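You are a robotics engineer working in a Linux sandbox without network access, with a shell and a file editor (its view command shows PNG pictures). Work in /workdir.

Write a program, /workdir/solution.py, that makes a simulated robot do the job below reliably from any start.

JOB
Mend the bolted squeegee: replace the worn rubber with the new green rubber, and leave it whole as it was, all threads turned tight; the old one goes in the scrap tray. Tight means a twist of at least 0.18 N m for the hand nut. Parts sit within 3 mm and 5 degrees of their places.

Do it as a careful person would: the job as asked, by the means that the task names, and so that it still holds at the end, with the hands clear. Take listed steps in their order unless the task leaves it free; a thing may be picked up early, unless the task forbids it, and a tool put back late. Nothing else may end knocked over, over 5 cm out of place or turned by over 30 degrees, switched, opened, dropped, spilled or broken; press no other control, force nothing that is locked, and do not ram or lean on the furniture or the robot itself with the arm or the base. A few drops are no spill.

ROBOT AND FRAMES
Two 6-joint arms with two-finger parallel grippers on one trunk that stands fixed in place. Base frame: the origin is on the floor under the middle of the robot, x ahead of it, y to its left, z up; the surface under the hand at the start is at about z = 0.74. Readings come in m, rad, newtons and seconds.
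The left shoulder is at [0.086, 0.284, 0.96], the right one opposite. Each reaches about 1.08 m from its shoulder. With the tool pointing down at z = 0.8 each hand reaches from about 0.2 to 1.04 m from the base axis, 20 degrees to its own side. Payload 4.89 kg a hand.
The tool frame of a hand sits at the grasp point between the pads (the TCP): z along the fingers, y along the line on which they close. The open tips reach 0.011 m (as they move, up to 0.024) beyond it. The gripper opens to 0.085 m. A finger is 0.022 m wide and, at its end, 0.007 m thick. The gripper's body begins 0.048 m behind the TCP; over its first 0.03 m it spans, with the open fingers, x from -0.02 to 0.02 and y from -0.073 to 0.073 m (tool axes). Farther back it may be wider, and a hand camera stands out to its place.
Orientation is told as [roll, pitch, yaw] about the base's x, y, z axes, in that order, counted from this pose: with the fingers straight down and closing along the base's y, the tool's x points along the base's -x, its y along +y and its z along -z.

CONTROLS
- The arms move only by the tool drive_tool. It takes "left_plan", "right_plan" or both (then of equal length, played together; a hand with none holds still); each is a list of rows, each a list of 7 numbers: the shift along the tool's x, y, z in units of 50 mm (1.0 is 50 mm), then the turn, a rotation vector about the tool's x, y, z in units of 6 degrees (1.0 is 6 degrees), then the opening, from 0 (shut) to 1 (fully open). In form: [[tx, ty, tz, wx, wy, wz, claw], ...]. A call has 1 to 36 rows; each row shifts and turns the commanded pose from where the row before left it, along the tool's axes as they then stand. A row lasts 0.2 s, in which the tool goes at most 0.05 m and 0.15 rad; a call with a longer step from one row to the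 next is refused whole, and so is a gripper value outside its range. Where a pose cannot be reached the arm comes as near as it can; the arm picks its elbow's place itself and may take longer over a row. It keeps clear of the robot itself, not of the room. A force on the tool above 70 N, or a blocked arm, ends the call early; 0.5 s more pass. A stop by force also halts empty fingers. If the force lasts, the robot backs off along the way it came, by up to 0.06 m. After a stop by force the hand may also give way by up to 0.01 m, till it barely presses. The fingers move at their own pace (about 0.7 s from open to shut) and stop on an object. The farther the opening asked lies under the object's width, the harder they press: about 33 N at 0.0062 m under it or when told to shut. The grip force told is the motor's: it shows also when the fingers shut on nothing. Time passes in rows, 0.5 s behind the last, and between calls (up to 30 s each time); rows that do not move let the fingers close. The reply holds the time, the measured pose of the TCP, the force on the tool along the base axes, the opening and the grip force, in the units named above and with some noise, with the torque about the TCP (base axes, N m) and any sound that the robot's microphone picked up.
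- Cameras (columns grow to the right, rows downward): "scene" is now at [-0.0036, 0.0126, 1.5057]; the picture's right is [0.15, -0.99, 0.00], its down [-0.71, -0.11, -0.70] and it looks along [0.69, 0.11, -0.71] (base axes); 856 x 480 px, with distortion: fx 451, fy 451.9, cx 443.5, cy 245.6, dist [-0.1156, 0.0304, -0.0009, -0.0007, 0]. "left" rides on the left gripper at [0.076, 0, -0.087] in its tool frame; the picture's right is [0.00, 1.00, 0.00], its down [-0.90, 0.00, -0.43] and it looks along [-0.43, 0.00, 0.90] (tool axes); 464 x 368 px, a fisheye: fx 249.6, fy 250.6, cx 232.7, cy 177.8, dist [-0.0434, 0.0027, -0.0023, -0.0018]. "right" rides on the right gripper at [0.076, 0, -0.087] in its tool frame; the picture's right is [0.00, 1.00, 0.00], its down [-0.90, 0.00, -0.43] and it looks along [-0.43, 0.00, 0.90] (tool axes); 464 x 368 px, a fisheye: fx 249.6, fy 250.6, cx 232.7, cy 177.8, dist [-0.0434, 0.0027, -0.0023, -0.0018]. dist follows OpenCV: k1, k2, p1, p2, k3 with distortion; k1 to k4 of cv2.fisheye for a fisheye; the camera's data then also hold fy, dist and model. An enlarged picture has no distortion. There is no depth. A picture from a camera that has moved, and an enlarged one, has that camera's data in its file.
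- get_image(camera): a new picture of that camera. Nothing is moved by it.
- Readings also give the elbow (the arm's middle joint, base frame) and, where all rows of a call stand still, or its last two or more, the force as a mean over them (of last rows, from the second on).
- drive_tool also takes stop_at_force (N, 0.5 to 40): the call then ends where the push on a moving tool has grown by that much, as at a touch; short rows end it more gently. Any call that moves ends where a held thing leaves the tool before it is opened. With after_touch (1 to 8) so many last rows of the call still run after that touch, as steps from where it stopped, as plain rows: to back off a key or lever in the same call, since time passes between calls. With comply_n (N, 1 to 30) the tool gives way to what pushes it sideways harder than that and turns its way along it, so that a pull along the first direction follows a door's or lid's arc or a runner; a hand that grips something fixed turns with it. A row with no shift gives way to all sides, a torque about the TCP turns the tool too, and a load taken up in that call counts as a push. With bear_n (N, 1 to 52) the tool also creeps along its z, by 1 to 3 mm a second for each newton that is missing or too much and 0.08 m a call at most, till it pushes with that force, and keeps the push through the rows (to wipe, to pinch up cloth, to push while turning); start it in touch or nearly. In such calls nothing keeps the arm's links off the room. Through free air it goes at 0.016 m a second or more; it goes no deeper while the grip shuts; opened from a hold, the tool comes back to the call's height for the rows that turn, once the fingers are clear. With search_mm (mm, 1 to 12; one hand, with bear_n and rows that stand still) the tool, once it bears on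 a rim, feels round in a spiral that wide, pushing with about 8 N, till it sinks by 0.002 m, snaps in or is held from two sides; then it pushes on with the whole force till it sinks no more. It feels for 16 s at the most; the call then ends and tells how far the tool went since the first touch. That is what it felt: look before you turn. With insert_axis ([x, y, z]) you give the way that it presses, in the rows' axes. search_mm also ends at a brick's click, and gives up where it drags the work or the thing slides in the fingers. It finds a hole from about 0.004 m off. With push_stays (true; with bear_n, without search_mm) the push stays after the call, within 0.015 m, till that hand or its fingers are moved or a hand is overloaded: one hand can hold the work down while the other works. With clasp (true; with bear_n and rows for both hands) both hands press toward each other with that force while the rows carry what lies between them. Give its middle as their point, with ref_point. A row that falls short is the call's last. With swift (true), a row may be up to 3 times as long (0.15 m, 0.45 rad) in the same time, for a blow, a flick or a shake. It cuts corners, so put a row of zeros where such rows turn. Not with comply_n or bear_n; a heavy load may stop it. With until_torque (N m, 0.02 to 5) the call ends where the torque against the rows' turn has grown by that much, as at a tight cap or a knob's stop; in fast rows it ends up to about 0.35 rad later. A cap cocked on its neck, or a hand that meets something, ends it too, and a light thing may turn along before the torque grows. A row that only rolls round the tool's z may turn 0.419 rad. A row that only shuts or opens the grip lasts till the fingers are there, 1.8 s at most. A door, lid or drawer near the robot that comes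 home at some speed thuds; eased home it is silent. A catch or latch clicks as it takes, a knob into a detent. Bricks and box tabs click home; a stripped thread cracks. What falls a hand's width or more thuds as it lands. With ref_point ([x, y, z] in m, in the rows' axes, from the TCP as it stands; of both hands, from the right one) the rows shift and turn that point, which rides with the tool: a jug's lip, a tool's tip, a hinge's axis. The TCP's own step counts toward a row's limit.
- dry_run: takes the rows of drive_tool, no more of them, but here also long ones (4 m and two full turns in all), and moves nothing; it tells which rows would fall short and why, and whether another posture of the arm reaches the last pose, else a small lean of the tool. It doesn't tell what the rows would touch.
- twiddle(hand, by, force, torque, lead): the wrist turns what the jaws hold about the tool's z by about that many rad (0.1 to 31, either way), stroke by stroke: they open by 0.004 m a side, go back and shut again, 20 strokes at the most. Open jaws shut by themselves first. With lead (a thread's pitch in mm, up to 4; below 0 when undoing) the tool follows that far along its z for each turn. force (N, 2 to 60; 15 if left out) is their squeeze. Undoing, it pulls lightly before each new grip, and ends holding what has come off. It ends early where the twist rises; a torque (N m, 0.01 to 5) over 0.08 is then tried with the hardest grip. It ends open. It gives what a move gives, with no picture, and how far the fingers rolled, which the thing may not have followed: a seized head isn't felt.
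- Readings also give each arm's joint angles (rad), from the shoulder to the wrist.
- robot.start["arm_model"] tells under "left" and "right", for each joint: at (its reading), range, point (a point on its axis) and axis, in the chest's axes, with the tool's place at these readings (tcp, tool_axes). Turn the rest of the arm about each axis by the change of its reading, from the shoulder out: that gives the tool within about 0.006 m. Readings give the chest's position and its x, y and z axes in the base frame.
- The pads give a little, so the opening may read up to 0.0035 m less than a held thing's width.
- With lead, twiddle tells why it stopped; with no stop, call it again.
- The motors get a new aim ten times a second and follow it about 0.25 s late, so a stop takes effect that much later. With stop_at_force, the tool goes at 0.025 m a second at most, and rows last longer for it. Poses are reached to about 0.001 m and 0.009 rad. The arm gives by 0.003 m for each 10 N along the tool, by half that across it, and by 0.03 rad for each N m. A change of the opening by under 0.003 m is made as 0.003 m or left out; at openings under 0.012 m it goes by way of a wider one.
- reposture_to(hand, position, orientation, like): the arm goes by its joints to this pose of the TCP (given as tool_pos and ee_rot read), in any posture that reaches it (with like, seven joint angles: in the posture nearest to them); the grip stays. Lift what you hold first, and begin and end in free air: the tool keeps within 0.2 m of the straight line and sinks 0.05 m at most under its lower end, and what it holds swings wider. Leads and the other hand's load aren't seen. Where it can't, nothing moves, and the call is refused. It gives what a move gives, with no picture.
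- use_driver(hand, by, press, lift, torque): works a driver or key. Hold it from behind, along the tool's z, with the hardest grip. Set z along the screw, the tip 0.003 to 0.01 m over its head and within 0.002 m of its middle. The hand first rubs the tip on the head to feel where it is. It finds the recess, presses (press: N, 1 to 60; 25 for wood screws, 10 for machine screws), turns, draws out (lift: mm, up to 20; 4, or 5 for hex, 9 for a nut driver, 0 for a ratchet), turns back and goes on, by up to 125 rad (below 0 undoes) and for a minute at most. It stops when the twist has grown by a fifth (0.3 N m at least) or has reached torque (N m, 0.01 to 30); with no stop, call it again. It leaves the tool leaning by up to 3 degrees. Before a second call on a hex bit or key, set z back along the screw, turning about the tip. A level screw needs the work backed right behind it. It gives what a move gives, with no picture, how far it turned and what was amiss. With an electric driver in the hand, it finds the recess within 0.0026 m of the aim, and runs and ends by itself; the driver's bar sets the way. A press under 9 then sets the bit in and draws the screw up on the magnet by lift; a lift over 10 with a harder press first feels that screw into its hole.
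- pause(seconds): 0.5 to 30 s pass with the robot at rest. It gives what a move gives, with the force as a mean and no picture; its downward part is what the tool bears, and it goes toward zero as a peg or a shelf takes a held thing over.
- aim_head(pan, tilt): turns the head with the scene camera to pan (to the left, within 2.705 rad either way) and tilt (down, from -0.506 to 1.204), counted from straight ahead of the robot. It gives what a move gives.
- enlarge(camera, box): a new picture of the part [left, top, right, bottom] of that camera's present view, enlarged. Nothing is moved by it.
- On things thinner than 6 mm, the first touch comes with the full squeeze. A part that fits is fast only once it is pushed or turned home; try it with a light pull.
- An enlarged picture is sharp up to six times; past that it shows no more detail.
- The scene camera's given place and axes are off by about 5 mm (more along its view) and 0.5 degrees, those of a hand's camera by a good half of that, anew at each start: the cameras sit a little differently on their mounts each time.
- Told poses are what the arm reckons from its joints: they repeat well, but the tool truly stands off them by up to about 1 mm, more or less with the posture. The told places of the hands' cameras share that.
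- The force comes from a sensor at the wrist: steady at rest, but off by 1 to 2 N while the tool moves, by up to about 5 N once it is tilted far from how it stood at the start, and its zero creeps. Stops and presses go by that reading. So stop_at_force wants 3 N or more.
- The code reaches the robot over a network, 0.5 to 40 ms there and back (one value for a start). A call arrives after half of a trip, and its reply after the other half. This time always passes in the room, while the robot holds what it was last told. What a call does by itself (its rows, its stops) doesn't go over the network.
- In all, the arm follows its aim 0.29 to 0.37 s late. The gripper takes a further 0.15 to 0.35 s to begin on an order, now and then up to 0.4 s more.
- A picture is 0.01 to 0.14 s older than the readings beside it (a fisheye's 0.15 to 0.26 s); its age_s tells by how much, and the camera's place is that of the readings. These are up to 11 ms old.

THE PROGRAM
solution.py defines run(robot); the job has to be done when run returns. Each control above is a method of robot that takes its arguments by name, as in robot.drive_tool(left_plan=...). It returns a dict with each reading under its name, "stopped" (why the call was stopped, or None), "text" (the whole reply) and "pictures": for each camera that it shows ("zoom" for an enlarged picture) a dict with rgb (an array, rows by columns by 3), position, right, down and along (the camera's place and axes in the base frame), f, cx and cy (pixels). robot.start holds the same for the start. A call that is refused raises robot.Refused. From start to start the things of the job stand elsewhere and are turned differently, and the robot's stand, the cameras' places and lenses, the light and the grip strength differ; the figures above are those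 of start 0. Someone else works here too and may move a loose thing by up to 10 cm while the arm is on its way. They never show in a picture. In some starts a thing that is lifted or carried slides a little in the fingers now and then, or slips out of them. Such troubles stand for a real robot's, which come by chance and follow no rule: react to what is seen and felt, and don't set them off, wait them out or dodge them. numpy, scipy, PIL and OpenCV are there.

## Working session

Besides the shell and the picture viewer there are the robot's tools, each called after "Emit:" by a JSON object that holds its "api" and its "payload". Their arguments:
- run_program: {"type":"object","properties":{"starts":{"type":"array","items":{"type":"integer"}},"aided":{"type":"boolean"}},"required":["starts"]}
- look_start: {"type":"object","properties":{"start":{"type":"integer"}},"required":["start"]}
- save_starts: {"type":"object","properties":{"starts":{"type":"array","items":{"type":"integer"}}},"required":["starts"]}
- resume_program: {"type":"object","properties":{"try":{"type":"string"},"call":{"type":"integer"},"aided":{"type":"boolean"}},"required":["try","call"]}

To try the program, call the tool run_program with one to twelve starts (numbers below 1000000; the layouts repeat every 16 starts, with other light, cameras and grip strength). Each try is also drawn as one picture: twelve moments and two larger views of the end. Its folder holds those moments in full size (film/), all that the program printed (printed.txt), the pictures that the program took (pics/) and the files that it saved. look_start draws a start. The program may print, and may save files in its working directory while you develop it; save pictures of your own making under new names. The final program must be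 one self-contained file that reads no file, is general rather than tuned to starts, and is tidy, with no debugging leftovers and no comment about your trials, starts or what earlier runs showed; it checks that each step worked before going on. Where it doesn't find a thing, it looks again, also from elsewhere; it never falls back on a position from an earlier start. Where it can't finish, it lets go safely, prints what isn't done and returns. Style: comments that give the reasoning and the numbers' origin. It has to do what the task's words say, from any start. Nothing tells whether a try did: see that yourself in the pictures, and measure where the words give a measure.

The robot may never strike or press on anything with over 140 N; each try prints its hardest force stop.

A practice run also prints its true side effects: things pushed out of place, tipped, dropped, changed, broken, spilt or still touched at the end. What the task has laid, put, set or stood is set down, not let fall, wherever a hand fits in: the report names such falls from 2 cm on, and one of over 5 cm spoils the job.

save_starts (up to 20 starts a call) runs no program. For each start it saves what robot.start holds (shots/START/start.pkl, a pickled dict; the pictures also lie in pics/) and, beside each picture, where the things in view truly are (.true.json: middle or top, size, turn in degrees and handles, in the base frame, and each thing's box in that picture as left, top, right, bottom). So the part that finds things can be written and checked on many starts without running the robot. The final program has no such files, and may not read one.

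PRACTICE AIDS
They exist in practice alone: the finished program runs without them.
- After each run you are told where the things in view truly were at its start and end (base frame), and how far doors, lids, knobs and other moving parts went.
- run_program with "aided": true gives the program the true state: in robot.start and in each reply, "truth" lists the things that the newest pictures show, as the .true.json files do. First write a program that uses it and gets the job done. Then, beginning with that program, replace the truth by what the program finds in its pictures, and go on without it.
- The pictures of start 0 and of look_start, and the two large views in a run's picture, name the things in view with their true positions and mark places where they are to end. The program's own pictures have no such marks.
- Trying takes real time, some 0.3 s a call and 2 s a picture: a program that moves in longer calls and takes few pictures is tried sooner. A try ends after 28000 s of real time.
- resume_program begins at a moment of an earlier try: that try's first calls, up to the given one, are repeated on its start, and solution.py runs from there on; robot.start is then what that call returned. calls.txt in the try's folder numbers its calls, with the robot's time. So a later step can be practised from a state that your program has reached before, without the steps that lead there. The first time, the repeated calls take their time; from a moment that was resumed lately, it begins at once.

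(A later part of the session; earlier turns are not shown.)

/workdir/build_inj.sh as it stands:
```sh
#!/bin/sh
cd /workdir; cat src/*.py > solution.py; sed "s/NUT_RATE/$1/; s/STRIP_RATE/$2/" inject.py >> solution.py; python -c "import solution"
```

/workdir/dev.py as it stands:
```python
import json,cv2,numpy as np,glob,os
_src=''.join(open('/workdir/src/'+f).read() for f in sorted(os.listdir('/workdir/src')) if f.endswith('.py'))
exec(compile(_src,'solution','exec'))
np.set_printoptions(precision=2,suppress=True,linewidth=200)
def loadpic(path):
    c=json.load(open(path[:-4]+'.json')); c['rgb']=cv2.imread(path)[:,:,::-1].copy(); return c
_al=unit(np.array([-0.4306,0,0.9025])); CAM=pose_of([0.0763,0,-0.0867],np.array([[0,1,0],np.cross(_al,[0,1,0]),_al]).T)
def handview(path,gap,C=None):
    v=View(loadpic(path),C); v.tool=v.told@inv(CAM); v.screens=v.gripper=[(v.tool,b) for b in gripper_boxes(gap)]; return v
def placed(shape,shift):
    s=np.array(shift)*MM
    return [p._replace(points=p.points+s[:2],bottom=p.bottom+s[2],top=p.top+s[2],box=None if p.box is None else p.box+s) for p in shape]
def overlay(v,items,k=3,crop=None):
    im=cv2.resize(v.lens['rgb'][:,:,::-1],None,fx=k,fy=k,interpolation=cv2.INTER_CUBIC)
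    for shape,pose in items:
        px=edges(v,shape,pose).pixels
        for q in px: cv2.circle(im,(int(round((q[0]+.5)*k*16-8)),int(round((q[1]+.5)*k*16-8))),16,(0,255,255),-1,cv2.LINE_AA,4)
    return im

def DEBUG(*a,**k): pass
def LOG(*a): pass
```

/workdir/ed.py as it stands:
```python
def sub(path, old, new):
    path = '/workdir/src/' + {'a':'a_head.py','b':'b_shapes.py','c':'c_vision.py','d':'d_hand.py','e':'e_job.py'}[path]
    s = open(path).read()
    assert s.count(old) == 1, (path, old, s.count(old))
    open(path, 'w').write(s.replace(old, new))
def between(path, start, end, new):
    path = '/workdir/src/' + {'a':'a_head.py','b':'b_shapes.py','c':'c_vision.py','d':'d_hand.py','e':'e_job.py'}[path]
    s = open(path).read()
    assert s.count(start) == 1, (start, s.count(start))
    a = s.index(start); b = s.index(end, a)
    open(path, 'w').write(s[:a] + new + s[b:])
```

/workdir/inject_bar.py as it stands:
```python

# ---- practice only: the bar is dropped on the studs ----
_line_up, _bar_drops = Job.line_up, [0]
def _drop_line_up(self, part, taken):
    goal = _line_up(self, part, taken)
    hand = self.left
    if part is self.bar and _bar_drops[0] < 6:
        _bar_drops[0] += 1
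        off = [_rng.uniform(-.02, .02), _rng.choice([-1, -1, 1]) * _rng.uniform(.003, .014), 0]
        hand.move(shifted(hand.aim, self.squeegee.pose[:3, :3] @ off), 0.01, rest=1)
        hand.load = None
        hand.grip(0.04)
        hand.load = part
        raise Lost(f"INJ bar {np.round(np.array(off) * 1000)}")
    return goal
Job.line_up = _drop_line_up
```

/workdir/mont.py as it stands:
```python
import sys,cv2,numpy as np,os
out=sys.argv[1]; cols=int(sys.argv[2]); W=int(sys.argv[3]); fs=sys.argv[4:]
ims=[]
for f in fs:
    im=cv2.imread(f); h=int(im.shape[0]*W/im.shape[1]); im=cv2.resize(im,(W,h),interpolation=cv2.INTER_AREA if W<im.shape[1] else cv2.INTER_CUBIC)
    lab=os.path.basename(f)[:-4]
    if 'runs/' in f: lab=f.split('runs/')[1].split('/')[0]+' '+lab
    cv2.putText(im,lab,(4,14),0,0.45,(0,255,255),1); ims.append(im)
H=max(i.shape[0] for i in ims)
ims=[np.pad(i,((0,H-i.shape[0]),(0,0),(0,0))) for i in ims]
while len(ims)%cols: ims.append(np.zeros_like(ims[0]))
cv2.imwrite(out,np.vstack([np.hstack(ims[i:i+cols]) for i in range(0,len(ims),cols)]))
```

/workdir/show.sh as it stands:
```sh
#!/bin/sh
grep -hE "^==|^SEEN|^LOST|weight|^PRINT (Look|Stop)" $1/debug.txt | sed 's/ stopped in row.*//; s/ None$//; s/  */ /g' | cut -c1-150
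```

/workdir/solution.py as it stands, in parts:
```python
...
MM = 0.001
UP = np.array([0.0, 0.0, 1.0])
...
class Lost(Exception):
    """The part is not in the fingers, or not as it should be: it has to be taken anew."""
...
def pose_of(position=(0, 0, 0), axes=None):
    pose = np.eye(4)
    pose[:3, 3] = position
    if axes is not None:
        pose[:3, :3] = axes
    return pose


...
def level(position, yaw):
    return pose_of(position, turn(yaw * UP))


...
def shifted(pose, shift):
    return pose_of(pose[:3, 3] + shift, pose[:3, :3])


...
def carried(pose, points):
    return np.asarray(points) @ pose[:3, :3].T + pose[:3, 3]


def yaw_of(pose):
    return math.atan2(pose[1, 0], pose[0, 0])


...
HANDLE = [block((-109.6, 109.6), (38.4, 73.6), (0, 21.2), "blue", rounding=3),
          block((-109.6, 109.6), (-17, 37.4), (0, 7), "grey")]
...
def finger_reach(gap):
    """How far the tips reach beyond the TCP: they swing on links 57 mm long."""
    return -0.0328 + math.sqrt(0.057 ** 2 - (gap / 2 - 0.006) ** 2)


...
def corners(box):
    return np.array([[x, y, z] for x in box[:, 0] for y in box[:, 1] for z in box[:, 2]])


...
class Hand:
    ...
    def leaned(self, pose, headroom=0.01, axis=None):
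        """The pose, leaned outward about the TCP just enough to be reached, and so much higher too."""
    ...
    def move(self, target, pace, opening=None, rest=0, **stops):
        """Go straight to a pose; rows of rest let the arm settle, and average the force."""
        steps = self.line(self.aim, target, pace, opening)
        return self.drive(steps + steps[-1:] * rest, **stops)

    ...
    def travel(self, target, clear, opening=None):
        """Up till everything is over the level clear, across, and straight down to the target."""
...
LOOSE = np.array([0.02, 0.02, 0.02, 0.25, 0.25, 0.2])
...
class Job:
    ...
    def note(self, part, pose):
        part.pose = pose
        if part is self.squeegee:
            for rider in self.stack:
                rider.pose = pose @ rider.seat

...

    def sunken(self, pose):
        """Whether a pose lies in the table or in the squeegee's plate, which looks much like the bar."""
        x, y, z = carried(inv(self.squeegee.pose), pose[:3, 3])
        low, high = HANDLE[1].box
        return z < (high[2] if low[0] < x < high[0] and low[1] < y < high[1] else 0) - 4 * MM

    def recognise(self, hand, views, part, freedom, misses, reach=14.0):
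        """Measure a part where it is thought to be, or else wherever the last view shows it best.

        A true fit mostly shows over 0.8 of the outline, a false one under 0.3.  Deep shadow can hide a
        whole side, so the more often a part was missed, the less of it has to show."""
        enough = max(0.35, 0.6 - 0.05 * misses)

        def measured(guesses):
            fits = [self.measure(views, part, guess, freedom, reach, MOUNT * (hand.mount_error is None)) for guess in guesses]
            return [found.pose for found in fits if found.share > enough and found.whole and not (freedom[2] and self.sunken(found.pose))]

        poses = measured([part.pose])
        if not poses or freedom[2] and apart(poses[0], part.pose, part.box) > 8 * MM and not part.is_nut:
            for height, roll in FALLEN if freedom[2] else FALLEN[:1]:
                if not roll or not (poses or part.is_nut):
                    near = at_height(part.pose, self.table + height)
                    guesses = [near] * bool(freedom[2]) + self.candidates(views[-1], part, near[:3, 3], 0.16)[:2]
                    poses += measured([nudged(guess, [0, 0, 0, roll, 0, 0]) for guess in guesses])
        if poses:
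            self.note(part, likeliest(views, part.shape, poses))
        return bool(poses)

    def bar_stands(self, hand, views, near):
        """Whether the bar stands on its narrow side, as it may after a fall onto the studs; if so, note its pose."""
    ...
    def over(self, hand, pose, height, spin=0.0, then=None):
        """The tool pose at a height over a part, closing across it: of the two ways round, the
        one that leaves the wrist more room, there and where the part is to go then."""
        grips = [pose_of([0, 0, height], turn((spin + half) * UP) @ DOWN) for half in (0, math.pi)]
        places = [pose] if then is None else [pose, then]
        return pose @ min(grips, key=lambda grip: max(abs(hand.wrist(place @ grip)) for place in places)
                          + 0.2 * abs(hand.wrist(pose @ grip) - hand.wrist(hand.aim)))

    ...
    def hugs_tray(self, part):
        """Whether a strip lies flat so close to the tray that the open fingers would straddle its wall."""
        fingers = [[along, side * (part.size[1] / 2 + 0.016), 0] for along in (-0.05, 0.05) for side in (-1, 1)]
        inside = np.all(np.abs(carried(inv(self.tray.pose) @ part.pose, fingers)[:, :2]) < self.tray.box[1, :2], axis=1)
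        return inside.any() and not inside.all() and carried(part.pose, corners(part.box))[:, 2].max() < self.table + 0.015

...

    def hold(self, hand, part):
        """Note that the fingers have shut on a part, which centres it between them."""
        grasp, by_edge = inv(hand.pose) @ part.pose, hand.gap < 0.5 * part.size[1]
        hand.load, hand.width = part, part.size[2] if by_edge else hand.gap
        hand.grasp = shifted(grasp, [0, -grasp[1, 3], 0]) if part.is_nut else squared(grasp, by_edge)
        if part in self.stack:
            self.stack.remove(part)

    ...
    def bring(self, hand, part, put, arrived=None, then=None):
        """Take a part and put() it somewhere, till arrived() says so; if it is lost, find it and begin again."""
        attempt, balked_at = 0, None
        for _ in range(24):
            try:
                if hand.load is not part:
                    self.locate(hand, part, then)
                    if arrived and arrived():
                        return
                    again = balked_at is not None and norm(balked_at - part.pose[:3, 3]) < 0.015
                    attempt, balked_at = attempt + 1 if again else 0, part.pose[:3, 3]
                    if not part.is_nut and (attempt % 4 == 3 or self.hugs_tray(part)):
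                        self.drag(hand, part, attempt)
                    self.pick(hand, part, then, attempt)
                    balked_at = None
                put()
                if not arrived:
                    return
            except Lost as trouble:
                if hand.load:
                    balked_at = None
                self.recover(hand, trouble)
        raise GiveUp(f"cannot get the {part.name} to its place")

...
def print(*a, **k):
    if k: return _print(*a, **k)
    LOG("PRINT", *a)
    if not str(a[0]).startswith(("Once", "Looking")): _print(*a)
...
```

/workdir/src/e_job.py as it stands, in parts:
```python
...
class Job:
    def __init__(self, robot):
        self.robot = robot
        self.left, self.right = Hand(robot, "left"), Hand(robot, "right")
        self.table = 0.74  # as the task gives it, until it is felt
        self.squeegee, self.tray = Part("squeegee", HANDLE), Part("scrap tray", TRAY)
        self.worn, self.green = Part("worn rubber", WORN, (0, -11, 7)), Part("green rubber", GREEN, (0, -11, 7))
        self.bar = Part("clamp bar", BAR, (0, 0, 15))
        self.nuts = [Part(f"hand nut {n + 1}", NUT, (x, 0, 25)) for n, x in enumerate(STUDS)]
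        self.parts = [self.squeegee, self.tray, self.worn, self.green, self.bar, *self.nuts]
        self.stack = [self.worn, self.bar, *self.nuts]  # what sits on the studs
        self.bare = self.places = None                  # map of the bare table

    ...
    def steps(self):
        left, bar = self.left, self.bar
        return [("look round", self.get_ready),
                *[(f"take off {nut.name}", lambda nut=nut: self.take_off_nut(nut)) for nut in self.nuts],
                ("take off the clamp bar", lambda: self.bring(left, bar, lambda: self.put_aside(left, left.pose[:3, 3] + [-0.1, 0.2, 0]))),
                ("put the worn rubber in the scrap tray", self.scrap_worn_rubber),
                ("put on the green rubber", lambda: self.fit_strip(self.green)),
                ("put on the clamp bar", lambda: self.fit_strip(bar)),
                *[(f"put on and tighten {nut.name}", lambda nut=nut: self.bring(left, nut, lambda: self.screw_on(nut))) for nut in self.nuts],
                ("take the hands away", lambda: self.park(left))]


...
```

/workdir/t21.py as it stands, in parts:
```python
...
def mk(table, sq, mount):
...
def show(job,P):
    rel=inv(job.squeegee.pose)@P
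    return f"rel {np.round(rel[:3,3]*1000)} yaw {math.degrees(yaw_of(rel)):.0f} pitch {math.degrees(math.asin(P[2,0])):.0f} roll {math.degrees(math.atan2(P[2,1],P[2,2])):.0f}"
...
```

```bash
cd /workdir && for d in runs/032_*; do echo $d; ./show.sh $d | sed -n '/put on the clamp bar/,$p' | grep -v weight | sed 's/the clamp bar//; s/clamp bar//' | cut -c1-100 | uniq; done
```

```text
runs/032_start1
== put on  587.1
SEEN  rel [-234. -210. 0.] 7 pitch 0 roll 0 | off [-0.8 0.3 -0.1] true tilt 0 fit 65
LOST INJ bar [-16. -12. 0.] 616.5 [0.87 0.24 0.81] 
SEEN  rel [-16. -68. 0.] 1 pitch 0 roll 0 | off [-0.5 0.6 -0.1] true tilt 0 fit 81
LOST INJ bar [ 14. -13. 0.] 658.4 [0.86 0.21 0.81] 
SEEN  rel [ 14. -71. 0.] -3 pitch 0 roll 0 | off [-0.7 0.8 -0.1] true tilt 0 fit 97
LOST INJ bar [ 7. -10. 0.] 699.6 [0.87 0.22 0.81] 
SEEN  rel [-2. 21. 5.] -1 pitch 2 roll -24 | off [-81.1 4. 2.4] true tilt 90 fit 267
PRINT Stopped: cannot make out .
runs/032_start12
== put on  634.0
SEEN  rel [-254. 109. 0.] -53 pitch 0 roll 0 | off [-0.6 -0.5 -0.1] true tilt 0 fit 60
LOST INJ bar [-2. -4. 0.] 661.1 [0.82 0.11 0.82] 
SEEN  rel [-3. -7. 27.] 0 pitch 0 roll 88 | off [-0.7 -0.5 0. ] true tilt 90 fit 89
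LOST the fingers met something beside  685.5 [0.82 0.1 0.8 ]
SEEN  rel [-3. -6. 27.] 1 pitch 0 roll 86 | off [-0.6 -1. 0.2] true tilt 90 fit 116
LOST  was laid flat, to be taken squarely 733.7 [ 0.79 -0.12 0.81] 
SEEN  rel [ 95. -184. 12.] -53 pitch 0 roll 86 | off [-1.2 0. 0.1] true tilt 90 fit 124
LOST  was laid flat, to be taken squarely 780.4 [ 0.7 -0.21 0.8 ] 
SEEN  rel [ 93. -338. 12.] -53 pitch 0 roll 88 | off [-1. -0.1 -0.1] true tilt 90 fit 131
LOST  was laid flat, to be taken squarely 828.0 [ 0.65 -0.22 0.8 ] 
SEEN  rel [ 36. -391. 0.] -52 pitch 0 roll 0 | off [-0.9 0.6 -0.1] true tilt 180 fit 142
LOST INJ bar [ 3. -8. 0.] 866.3 [0.83 0.1 0.81] 
SEEN  rel [ 4. -10. 27.] 0 pitch 0 roll 86 | off [-1.1 -0.6 0.1] true tilt 90 fit 164
LOST the fingers met something beside  888.5 [0.82 0.09 0.8 ]
SEEN  rel [ 4. -8. 27.] 0 pitch 0 roll 83 | off [-1.3 -1.2 0.6] true tilt 90 fit 191
LOST  was laid flat, to be taken squarely 938.6 [0.71 0.3 0.8 ] 
SEEN  rel [-240. 106. 0.] -53 pitch 0 roll 0 | no truth fit 203
LOST INJ bar [-14. -6. 0.] 973.1 [0.81 0.11 0.82] 
SEEN  rel [-14. -62. 0.] -1 pitch 0 roll 0 | no truth fit 221
LOST INJ bar [ 3. -12. 0.] 1013.5 [0.82 0.1 0.82] 
SEEN  rel [ 3. -73. 0.] 2 pitch 0 roll 0 | off [-0.8 -0.2 -0.1] true tilt 180 fit 237
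LOST INJ bar [-7. -8. 0.] 1053.5 [0.82 0.11 0.81] 
SEEN  rel [ -5. -44. 6.] 0 pitch 0 roll 33 | off [0.1 0. 0.4] true tilt 32 fit 250
PRINT Stop! 1091.6
LOST  slipped out of the fingers 1091.6 [0.65 0.08 0.82]
SEEN  rel [-90. -93. 0.] -28 pitch 0 roll 0 | off [-0.2 0.4 -0.1] true tilt 0 fit 263
LOST INJ bar [19. -8. 0.] 1132.1 [0.84 0.09 0.81] 
SEEN  rel [ 19. -10. 27.] -1 pitch 0 roll 89 | off [0.2 0.1 0.1] true tilt 90 fit 292
LOST  was laid flat, to be taken squarely 1183.8 [0.71 0.34 0.8 ] 
SEEN  rel [-240. 107. 0.] -53 pitch 0 roll 0 | off [-0. 0. -0.1] true tilt 0 fit 304
SEEN  rel [ 0. -0. 15.] 0 pitch 0 roll 0 | off [-0.4 0.4 0.2] true tilt 0 fit 308
runs/032_start15
== put on  567.5
SEEN  rel [ -81. -248. 0.] 46 pitch 0 roll 0 | off [0.6 0.5 0.3] true tilt 0 fit 57
LOST INJ bar [ 12. -11. 0.] 595.1 [0.78 0.23 0.81] 
SEEN  rel [13. -9. 27.] 0 pitch 0 roll 89 | off [0.5 0.7 0.8] true tilt 90 fit 76
LOST the fingers met something beside  618.3 [0.78 0.24 0.8 ]
PRINT Looking for .
SEEN  rel [12. -9. 27.] 0 pitch 0 roll 90 | off [0.3 0.5 0.4] true tilt 90 fit 129
LOST  was laid flat, to be taken squarely 685.8 [ 0.74 -0.08 0.79] 
SEEN  rel [250. 155. 12.] 45 pitch 0 roll 89 | off [0.1 0.4 0.5] true tilt 90 fit 138
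LOST  was laid flat, to be taken squarely 730.6 [ 0.69 -0.08 0.8 ] 
SEEN  rel [310. 139. 0.] 46 pitch 0 roll 0 | off [-0.1 0.1 0.3] true tilt 0 fit 149
LOST INJ bar [-15. -10. 0.] 764.4 [0.8 0.25 0.81] 
SEEN  rel [-14. -67. 0.] 0 pitch 0 roll 0 | off [-0.1 0.9 0.3] true tilt 0 fit 165
LOST INJ bar [1. 7. 0.] 804.7 [0.8 0.23 0.81] 
SEEN  rel [ 2. 32. 16.] 0 pitch 0 roll 50 | off [0.4 0.3 0.3] true tilt 131 fit 178
LOST the fingers met something beside  827.8 [0.83 0.2 0.79]
SEEN  rel [ 2. 32. 16.] 0 pitch 0 roll 50 | off [0.4 0.5 0.2] true tilt 131 fit 180
LOST the fingers met something beside  849.6 [0.8 0.17 0.79]
SEEN  rel [ 2. 32. 16.] 0 pitch 0 roll 49 | off [0.4 0.5 0.2] true tilt 131 fit 182
LOST the fingers met something beside  872.2 [0.85 0.23 0.79]
SEEN  rel [ 2. 32. 16.] 0 pitch 0 roll 47 | off [0.2 0.6 0.3] true tilt 131 fit 184
LOST  was slid aside, to make room for the fingers 899.0 [0.78 0.18 0.79] 
SEEN  rel [14. 30. 15.] 0 pitch 0 roll 40 | off [ 0. 0.8 -0. ] true tilt 141 fit 195
LOST the fingers met something beside  919.5 [0.82 0.19 0.79]
SEEN  rel [14. 29. 14.] 0 pitch 0 roll 40 | off [0.2 0.8 0.1] true tilt 141 fit 197
LOST the fingers met something beside  941.3 [0.79 0.17 0.79]
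SEEN  rel [14. 29. 14.] 0 pitch 0 roll 40 | off [0.1 0.8 0.1] true tilt 141 fit 199
LOST the fingers met something beside  963.0 [0.82 0.24 0.79]
SEEN  rel [14. 29. 14.] 0 pitch 0 roll 40 | off [-0.1 1.1 1. ] true tilt 141 fit 201
LOST  was slid aside, to make room for the fingers 988.2 [0.8 0.21 0.79]
SEEN  rel [13. 30. 14.] 0 pitch 0 roll 40 | off [-0.1 1.2 0.2] true tilt 141 fit 203
LOST the fingers met something beside  1007.9 [0.82 0.19 0.79]
SEEN  rel [14. 29. 14.] 0 pitch 0 roll 40 | off [-0.1 1.1 0.1] true tilt 141 fit 205
LOST the fingers met something beside  1030.3 [0.77 0.19 0.79]
SEEN  rel [13. 30. 14.] 0 pitch 0 roll 40 | off [-0.5 0.3 1.3] true tilt 141 fit 207
LOST the fingers met something beside  1053.1 [0.84 0.22 0.79]
SEEN  rel [14. 29. 14.] 0 pitch 0 roll 40 | off [-0.5 0.2 0. ] true tilt 141 fit 209
LOST  was slid aside, to make room for the fingers 1080.2 [0.77 0.18 0.79] 
SEEN  rel [16. 31. 14.] 0 pitch 0 roll 40 | off [0. 0.2 0. ] true tilt 141 fit 211
LOST the fingers met something beside  1100.2 [0.8 0.21 0.79]
SEEN  rel [13. 30. 14.] 0 pitch 0 roll 40 | off [-0.3 0.4 1.3] true tilt 141 fit 213
LOST the fingers met something beside  1121.8 [0.79 0.16 0.79]
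SEEN  rel [14. 29. 15.] 0 pitch 0 roll 41 | off [-0.3 0.4 -0.1] true tilt 141 fit 215
LOST the fingers met something beside  1143.7 [0.84 0.22 0.79]
SEEN  rel [14. 29. 14.] 0 pitch 0 roll 40 | off [-0.3 0.4 0.2] true tilt 141 fit 217
LOST  was slid aside, to make room for the fingers 1169.2 [0.81 0.21 0.79]
SEEN  rel [12. 30. 14.] 0 pitch 0 roll 40 | off [0. 0. 0.1] true tilt 141 fit 219
LOST the fingers met something beside  1188.8 [0.82 0.19 0.79]
SEEN  rel [14. 29. 15.] 0 pitch 0 roll 41 | off [ 0. 0. -0.2] true tilt 141 fit 221
LOST the fingers met something beside  1211.2 [0.79 0.16 0.79]
PRINT Stopped: cannot get  to its place.
runs/032_start4
== put on  610.8
SEEN  rel [-126. -173. 0.] 32 pitch 0 roll 0 | off [1.2 0.6 0.1] true tilt 0 fit 71
PRINT Stop! 634.0
LOST  slipped out of the fingers 634.0 [0.74 0.15 0.81]
SEEN  rel [-43. -63. 10.] 9 pitch -2 roll 29 | off [0.8 1.1 0.7] true tilt 29 fit 83
LOST the fingers did not close on  674.1 [0.71 0.2 0.77] 
SEEN  rel [-44. -59. 4.] 7 pitch 0 roll 0 | off [1.1 0.8 0.8] true tilt 2 fit 93
LOST the fingers met something beside  695.4 [0.71 0.17 0.78]
SEEN  rel [-44. -60. 4.] 7 pitch 0 roll 0 | off [1.5 0.7 0.8] true tilt 2 fit 94
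LOST  was laid flat, to be taken squarely 739.9 [0.65 0.4 0.79] 
SEEN  rel [-142. -205. 0.] 32 pitch 0 roll 0 | off [0.5 0.6 0.1] true tilt 0 fit 96
LOST INJ bar [ -1. -11. 0.] 770.7 [0.74 0.14 0.81] 
SEEN  rel [ 2. -74. 0.] 2 pitch 0 roll 0 | off [1.6 0.9 0.1] true tilt 0 fit 112
LOST INJ bar [-0. -9. 0.] 811.4 [0.74 0.13 0.81] 
SEEN  rel [ -1. -12. 27.] 4 pitch 0 roll 87 | off [1.1 0.6 0.3] true tilt 90 fit 140
LOST the fingers met something beside  836.5 [0.73 0.14 0.8 ]
SEEN  rel [ -0. -13. 27.] 5 pitch 0 roll 88 | off [1.1 0.6 0.6] true tilt 90 fit 166
LOST  was laid flat, to be taken squarely 888.4 [ 0.69 -0.18 0.79] 
SEEN  rel [271. 82. 12.] 31 pitch 0 roll 90 | off [ 1.6 -0.1 0.5] true tilt 90 fit 174
PRINT Stop! 914.2
LOST  was laid flat, to be taken squarely 933.9 [ 0.63 -0.17 0.8 ] 
SEEN  rel [324. 49. 0.] 32 pitch 0 roll 0 | off [1.3 0.3 0.1] true tilt 0 fit 185
LOST INJ bar [ 8. -6. 0.] 967.9 [0.74 0.13 0.82] 
SEEN  rel [ 8. -46. 12.] 1 pitch 0 roll 85 | off [0.3 1.3 0.7] true tilt 90 fit 234
LOST  was laid flat, to be taken squarely 1030.7 [0.69 0.36 0.8 ] 
SEEN  rel [-154. -189. 0.] 32 pitch 0 roll 0 | off [1.2 0.5 0.1] true tilt 180 fit 245
LOST INJ bar [ 9. 10. 0.] 1064.0 [0.76 0.12 0.81] 
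SEEN  rel [ 8. 21. 20.] 0 pitch 1 roll -28 | off [ 0.8 1.2 -5.4] true tilt 90 fit 264
LOST the fingers met something beside  1087.2 [0.78 0.11 0.79]
PRINT Looking for .
SEEN  rel [ 8. 27. 19.] 1 pitch 0 roll 88 | off [1.3 0.9 0.1] true tilt 90 fit 387
LOST the fingers met something beside  1173.3 [0.74 0.08 0.79]
PRINT Looking for .
SEEN  rel [ 8. 27. 19.] 1 pitch 0 roll 89 | off [1.6 0.7 0.2] true tilt 90 fit 510
LOST the fingers met something beside  1256.9 [0.78 0.14 0.79]
SEEN  rel [ 9. 28. 20.] 1 pitch 0 roll 81 | off [0.3 1.8 0.3] true tilt 90 fit 540
LOST  was slid aside, to make room for the fingers 1286.1 [0.74 0.08 0.8 ] 
PRINT Looking for .
SEEN  rel [53. 28. 23.] 1 pitch -3 roll 87 | off [ 1.2 1.1 -3.9] true tilt 90 fit 663
LOST the fingers met something beside  1367.3 [0.74 0.07 0.79]
SEEN  rel [52. 28. 19.] 1 pitch 0 roll 88 | off [1. 0.8 0.6] true tilt 90 fit 689
LOST the fingers met something beside  1389.4 [0.72 0.04 0.79]
SEEN  rel [52. 28. 18.] 1 pitch 0 roll 89 | off [0.9 0.5 0.6] true tilt 90 fit 715
LOST the fingers met something beside  1411.6 [0.76 0.11 0.79]
PRINT Looking for .
SEEN  rel [ 1. 26. 4.] 1 pitch 4 roll -4 | off [-29.7 -41.7 9.8] true tilt 90 fit 789
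LOST the fingers met something beside  1470.5 [0.78 0.12 0.8 ]
PRINT Looking for .
SEEN  rel [52. 29. 27.] 1 pitch -4 roll 78 | off [-1.1 2.1 -6.7] true tilt 90 fit 906
LOST  was laid flat, to be taken squarely 1569.3 [ 0.64 -0.17 0.81] 
SEEN  rel [324. 46. 0.] 33 pitch 0 roll 0 | off [1.3 0.4 0.1] true tilt 0 fit 908
LOST INJ bar [1. 7. 0.] 1603.5 [0.75 0.13 0.81] 
SEEN  rel [ 2. 31. 16.] 0 pitch 0 roll 50 | off [0.8 0.3 0.1] true tilt 132 fit 923
LOST the fingers met something beside  1627.8 [0.78 0.11 0.79]
SEEN  rel [ 2. 32. 15.] 0 pitch 0 roll 48 | off [0.9 0.4 0.4] true tilt 132 fit 925
LOST the fingers met something beside  1651.0 [0.77 0.07 0.79]
PRINT Stopped: cannot get  to its place.
runs/032_start6
== put on  567.4
SEEN  rel [-162. -145. 0.] 19 pitch 0 roll 0 | off [-0.1 1. -0.1] true tilt 0 fit 56
LOST INJ bar [-17. -11. 0.] 595.0 [0.73 0.28 0.81] 
SEEN  rel [-16. -66. 0.] 1 pitch 0 roll 0 | off [-0.6 0.2 -0.1] true tilt 0 fit 72
LOST INJ bar [17. -8. 0.] 634.9 [0.72 0.25 0.81] 
SEEN  rel [16. -9. 27.] 0 pitch 0 roll 89 | off [-0. 1. 0.4] true tilt 90 fit 91
LOST  was laid flat, to be taken squarely 683.7 [0.69 0.46 0.8 ] 
SEEN  rel [-168. -125. 0.] 18 pitch 0 roll 0 | off [-0.3 0.6 -0.1] true tilt 0 fit 103
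LOST INJ bar [ 15. -13. 0.] 715.4 [0.72 0.25 0.81] 
SEEN  rel [ 16. -76. 0.] 1 pitch 0 roll 0 | off [ 0. 0.7 -0.1] true tilt 0 fit 119
LOST INJ bar [-13. -11. 0.] 756.6 [0.73 0.28 0.82] 
SEEN  rel [-12. -70. 0.] -1 pitch 0 roll 0 | off [-0.9 0.5 -0.1] true tilt 0 fit 135
LOST INJ bar [-10. -10. 0.] 797.4 [0.73 0.27 0.82] 
SEEN  rel [-11. -64. 0.] 1 pitch 0 roll 0 | off [-0.2 0.5 -0.1] true tilt 0 fit 151
LOST INJ bar [-0. -3. 0.] 836.7 [0.73 0.26 0.82] 
SEEN  rel [ -0. -31. 12.] 0 pitch 0 roll 11 | off [0. 0.9 0.3] true tilt 168 fit 164
LOST  was laid flat, to be taken squarely 885.0 [0.65 0.46 0.8 ] 
SEEN  rel [-162. -144. 0.] 18 pitch 0 roll 0 | off [-0.4 0.3 -0.1] true tilt 180 fit 167
SEEN  rel [-0. 1. 14.] 0 pitch 0 roll 0 | off [-0.7 0.4 0.4] true tilt 180 fit 171
runs/032_start9
== put on  637.1
SEEN  rel [-222. -114. 0.] 6 pitch 0 roll 0 | off [-0. 0.5 0.4] true tilt 0 fit 68
LOST the fingers did not close on  653.0 [0.62 0.39 0.77] 
SEEN  rel [-168. -145. 0.] 4 pitch 0 roll 0 | off [-0.3 0.1 0.4] true tilt 0 fit 81
LOST INJ bar [ -9. -14. 0.] 694.6 [0.7 0.17 0.81] 
SEEN  rel [ -9. -51. 12.] 0 pitch 0 roll 90 | off [-0.7 0.6 0.6] true tilt 90 fit 109
LOST  was laid flat, to be taken squarely 746.0 [0.64 0.4 0.8 ] 
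SEEN  rel [-234. -112. 0.] 6 pitch 0 roll 0 | off [-0.5 0.1 0.4] true tilt 180 fit 120
LOST INJ bar [ 2. -14. 0.] 781.0 [0.7 0.15 0.81] 
SEEN  rel [ 5. -57. 0.] -1 pitch 0 roll 0 | off [0.2 0.3 0.4] true tilt 0 fit 136
LOST the fingers met something beside  810.0 [0.65 0.16 0.77]
SEEN  rel [ 5. -57. 0.] -1 pitch 0 roll 0 | off [0.3 0.2 0.4] true tilt 0 fit 138
LOST the fingers met something beside  830.8 [0.65 0.12 0.77]
SEEN  rel [ 5. -57. 0.] -1 pitch 0 roll 0 | off [0.1 0.3 0.4] true tilt 0 fit 140
LOST the fingers met something beside  851.6 [0.66 0.19 0.77]
SEEN  rel [ 5. -57. 0.] -1 pitch 0 roll 0 | off [0.3 0.3 0.4] true tilt 0 fit 142
LOST  was slid aside, to make room for the fingers 877.3 [0.62 0.16 0.77] 
SEEN  rel [ 5. -86. 0.] 2 pitch 0 roll 0 | off [-0.5 -0.2 0.4] true tilt 0 fit 153
LOST INJ bar [-6. -8. 0.] 909.0 [0.7 0.17 0.81] 
SEEN  rel [ -8. -65. 0.] 0 pitch 0 roll 0 | off [-0. -0.1 0.4] true tilt 0 fit 169
LOST INJ bar [20. -9. 0.] 950.8 [0.7 0.14 0.82] 
SEEN  rel [ 18. -67. 0.] -1 pitch 0 roll 0 | off [-0.2 0.4 0.4] true tilt 0 fit 185
LOST INJ bar [-12. -9. 0.] 992.4 [0.7 0.17 0.82] 
SEEN  rel [-12. -33. 11.] -2 pitch -1 roll 12 | off [-0.8 0.3 1.2] true tilt 168 fit 198
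LOST  was laid flat, to be taken squarely 1040.5 [0.6 0.4 0.8] 
SEEN  rel [-231. -134. 0.] 6 pitch 0 roll 0 | off [-0.6 0.7 0.4] true tilt 180 fit 201
PRINT Stop! 1061.8
LOST  slipped out of the fingers 1061.8 [0.6 0.4 0.79]
SEEN  rel [-230. -139. 0.] 7 pitch 0 roll 0 | no truth fit 212
LOST INJ bar [-15. -5. 0.] 1094.4 [0.71 0.17 0.81] 
SEEN  rel [-15. -9. 27.] 1 pitch 0 roll 90 | off [-0.7 0.4 0.7] true tilt 90 fit 241
LOST  was laid flat, to be taken squarely 1147.6 [0.77 0.43 0.8 ] 
SEEN  rel [-277. 9. 0.] 7 pitch 0 roll 0 | off [-0.2 0.5 0.4] true tilt 180 fit 253
SEEN  rel [-0. 0. 15.] 0 pitch 0 roll 0 | off [-0.8 0.3 0.7] true tilt 180 fit 257
```

```bash
cd /workdir; sed -n '/INJ bar \[ *7/,$p' runs/032_start1/debug.txt | grep "fit" | awk '$6>0.55' | cut -c1-110 | head -14; ls runs/032_start1/pics | grep png | tail -24 | tr '\n' ' '; for d in 032_start1 032_start4 032_start15; do echo; grep -h "squeegee n" runs/$d/debug.txt | tail -1; grep -h "^mount" runs/$d/debug.txt | head -1; done;  python mont.py tmp/m.png 4 450 $(ls runs/032_start1/pics/*_left.png | tail -4) $(ls runs/032_start15/pics/*_left.png | tail -2) $(ls runs/032_start4/pics/*_left.png | tail -2)
```

```text
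  fit103 clamp bar n2 share 1.00 NOEND [905.89 217.38 736.37] yaw -98.42 tilt 1.7
  fit107 clamp bar n2 share 0.78  [904.21 217.55 736.  ] yaw -97.80 tilt 4.0
  fit112 clamp bar n2 share 0.91  [905.62 217.33 735.57] yaw -97.44 tilt 10.7
  fit115 clamp bar n2 share 1.00 NOEND [904.83 217.54 736.37] yaw -97.67 tilt 3.2
  fit116 clamp bar n2 share 1.00 NOEND [905.63 217.53 736.3 ] yaw -96.65 tilt 1.2
  fit119 clamp bar n2 share 1.00  [821.57 223.23 739.88] yaw -96.44 tilt 0.3
  fit122 clamp bar n2 share 1.00  [821.57 223.23 739.88] yaw -96.44 tilt 0.3
  fit125 clamp bar n2 share 1.00  [821.57 223.23 739.89] yaw -96.44 tilt 0.3
  fit129 clamp bar n2 share 0.98  [901.14 219.89 742.65] yaw -99.12 tilt 24.3
  fit132 clamp bar n2 share 0.97  [900.2  220.17 745.07] yaw -98.22 tilt 24.2
  fit134 clamp bar n2 share 0.92  [904.04 217.57 736.5 ] yaw -97.68 tilt 0.6
  fit145 clamp bar n2 share 1.00 NOEND [904.14 217.61 736.55] yaw -97.37 tilt 0.8
  fit147 clamp bar n2 share 1.00 NOEND [904.1  217.63 736.59] yaw -97.58 tilt 2.1
  fit148 clamp bar n2 share 1.00 NOEND [904.08 217.67 736.63] yaw -97.47 tilt 1.1
400_left.png 403_left.png 408_left.png 411_left.png 420_left.png 423_left.png 427_left.png 430_left.png 434_left.png 437_left.png 442_left.png 445_left.png 449_left.png 452_left.png 456_left.png 459_left.png 464_left.png 467_left.png 471_left.png 475_left.png 479_left.png 482_left.png 486_left.png 490_left.png 
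  fit99 squeegee n1 share 1.00  [879.05 220.43 740.12] yaw -97.48 tilt 0.0
mount [ 76.35   0.07 -86.76] [-3.35  3.41  1.89] [-0.29 -0.03 -0.22]

  fit926 squeegee n1 share 1.00  [748.49 131.4  739.92] yaw -120.87 tilt 0.0
mount [ 76.32  -0.06 -86.89] [ 0.26 -4.23 -2.6 ] [-0.11  0.27 -0.49]

  fit222 squeegee n1 share 0.97  [799.64 231.08 739.72] yaw -135.60 tilt 0.0
mount [ 76.33  -0.03 -86.87] [ 3.54 -1.13 -2.35] [ 0.04 -0.09  0.03]
```

View /workdir/tmp/m.png

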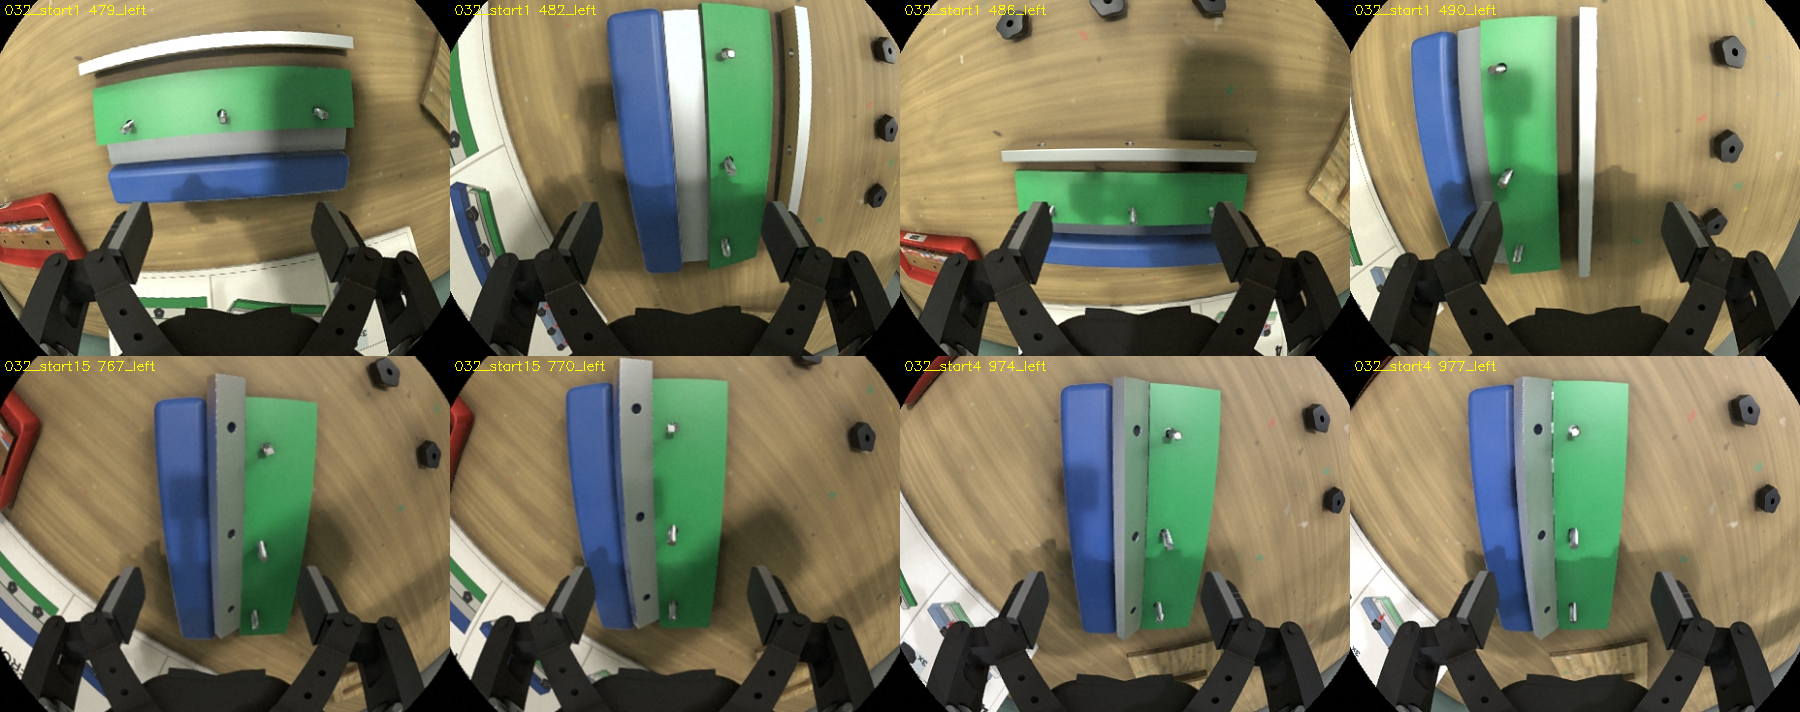

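```bash
cd /workdir && cat > tmp/e4.py <<'EOF'
import sys; sys.path.insert(0,'/workdir')
from ed import *
between('e','    def sunken(','    def recognise(','''    def sunken(self, part, pose):
        """Whether a part would lie in the table, or cut into the squeegee's plate, which looks much like the bar."""
        x, y, z = carried(inv(self.squeegee.pose) @ pose, corners(part.box * [0, 1, 1])).T
        (_, front, _), (end, back, top) = HANDLE[1].box
        in_plate = (np.abs(x) < end) & (front < y) & (y < back) & (z < top - 4 * MM)
        return pose[2, 3] < self.table - 4 * MM or in_plate.any() and not part.is_rubber

''')
sub('e','''            return [found.pose for found in fits if found.share > enough and found.whole and not (freedom[2] and self.sunken(found.pose))]
''','''            return [found.pose for found in fits
                    if found.share > enough and found.whole and not (freedom[2] and self.sunken(part, found.pose))]
''')
sub('e','''    def hold(self, hand, part):''','''    def clear_groove(self, hand):
        """If the bar has fallen between the rubber and the grip, where no finger fits beside it,
        push it along by its end with shut fingers till 90 mm of it stand out."""
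        x, y, _ = carried(inv(self.squeegee.pose) @ self.bar.pose, self.bar.box.mean(axis=0))
        if abs(x) < 0.075 and 0.018 < y < 0.036:
            # Half the bar, half a finger and 6 mm from its middle; mid-groove; 3.5 mm over the plate.
            tips = self.squeegee.pose @ pose_of([x - math.copysign(0.127, x), 0.026, 0.0105])
            tool = hand.leaned(self.over(hand, tips, finger_reach(0)), 0.04)
            hand.travel(shifted(tool, 0.04 * UP), self.clear + 0.015, 0.0)
            if not hand.move(tool, 3 * MM, stop_at_force=4):
                hand.move(shifted(tool, (math.copysign(0.096, x) - x) * tips[:3, 0]), 4 * MM, stop_at_force=15)
            raise Lost("the clamp bar was pushed out of the groove beside the grip")

    def hold(self, hand, part):''')
sub('e','''                    if not part.is_nut and (attempt % 4 == 3 or self.hugs_tray(part)):
''','''                    if part is self.bar:
                        self.clear_groove(hand)
                    if not part.is_nut and (attempt % 4 == 3 or self.hugs_tray(part)):
''')
EOF
python tmp/e4.py
cat > t23.py <<'EOF'
from t21 import *
for run,sq,mount,pairs in (
    ('032_start1',(879.05,220.43,-97.48),(-3.35,3.41,1.89,-0.29,-0.03,-0.22),[(420,423),(427,430),(479,482),(486,490)]),
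    ('028_start12',(823.23,105.15,-38.15),(-1.21,-0.92,-0.16,-0.18,0.1,0.01),[(660,663),(670,673),(681,684),(706,709)])):
    job,h=mk(0.74,sq,mount)
    job.stack=[job.green]; job.note(job.squeegee,job.squeegee.pose)
    for pr in pairs:
        views=[handview(f'runs/{run}/pics/{k:03d}_left.png',0.085,h.mount_error) for k in pr]
        start=level([*views[-1].tool[:2,3],0.755],yaw_of(job.squeegee.pose))
        for misses in (0,5):
            job.bar.pose=start
            ok=job.recognise(h,views,job.bar,LOOSE,misses,30.0) or job.bar_stands(h,views,start)
            print(run,pr,misses,show(job,job.bar.pose) if ok else 'no')
EOF
python t23.py
sed -i 's/_rng.choice(\[-1, -1, 1\]) \* _rng.uniform(.003, .014)/_rng.choice([-1, 1, 1, 1]) * _rng.uniform(.003, .014)/; s/_bar_drops\[0\] < 6/_bar_drops[0] < 3/' inject_bar.py
./build_inj.sh 0 0; cat inject_bar.py >> solution.py; python -c "import solution"
```

```text
032_start1 (420, 423) 0 rel [  5. -52.  12.] yaw 1 pitch 0 roll 90
032_start1 (420, 423) 5 rel [  5. -52.  12.] yaw 1 pitch 0 roll 90
032_start1 (427, 430) 0 rel [  5. -52.  12.] yaw 1 pitch 0 roll 90
032_start1 (427, 430) 5 rel [  5. -52.  12.] yaw 1 pitch 0 roll 90
032_start1 (479, 482) 0 rel [  5. -54.  11.] yaw 1 pitch 0 roll 82
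032_start1 (479, 482) 5 rel [  5. -54.  11.] yaw 1 pitch 0 roll 82
032_start1 (486, 490) 0 rel [-3. 23.  9.] yaw 0 pitch -0 roll -10
032_start1 (486, 490) 5 rel [-3. 23.  9.] yaw 0 pitch -0 roll -10
028_start12 (660, 663) 0 no
028_start12 (660, 663) 5 no
028_start12 (670, 673) 0 no
028_start12 (670, 673) 5 rel [-1. 24.  4.] yaw 3 pitch -3 roll 0
028_start12 (681, 684) 0 no
028_start12 (681, 684) 5 no
028_start12 (706, 709) 0 no
028_start12 (706, 709) 5 rel [-9. 24.  5.] yaw 1 pitch 2 roll 2
```

```bash
cd /workdir && ls && wc -l src/*.py && cat build.sh build_inj.sh show.sh
```

```text
__pycache__
body.py
build.sh
build_inj.sh
dev.py
ed.py
inject.py
inject_bar.py
lib0.py
mont.py
pics
runs
shots
show.sh
solution.py
src
src_019
src_021
src_029
start0
t1.py
t10.py
t11.py
t12.py
t13.py
t14.py
t15.py
t16.py
t17.py
t18.py
t19.py
t2.py
t20.py
t21.py
t22.py
t23.py
t3.py
t4.py
t5.py
t6.py
t7.py
t8.py
t9.py
tmp
vis.py
   91 src/a_head.py
   83 src/b_shapes.py
  254 src/c_vision.py
  185 src/d_hand.py
  797 src/e_job.py
   19 src/z_debug.py
 1429 total
#!/bin/bash
cd /workdir; cat src/*.py > solution.py; python -m py_compile solution.py && wc -l solution.py
#!/bin/sh
cd /workdir; cat src/*.py > solution.py; sed "s/NUT_RATE/$1/; s/STRIP_RATE/$2/" inject.py >> solution.py; python -c "import solution"
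#!/bin/sh
grep -hE "^==|^SEEN|^LOST|weight|^PRINT (Look|Stop)" $1/debug.txt | sed 's/ stopped in row.*//; s/ None$//; s/  */ /g' | cut -c1-150
```

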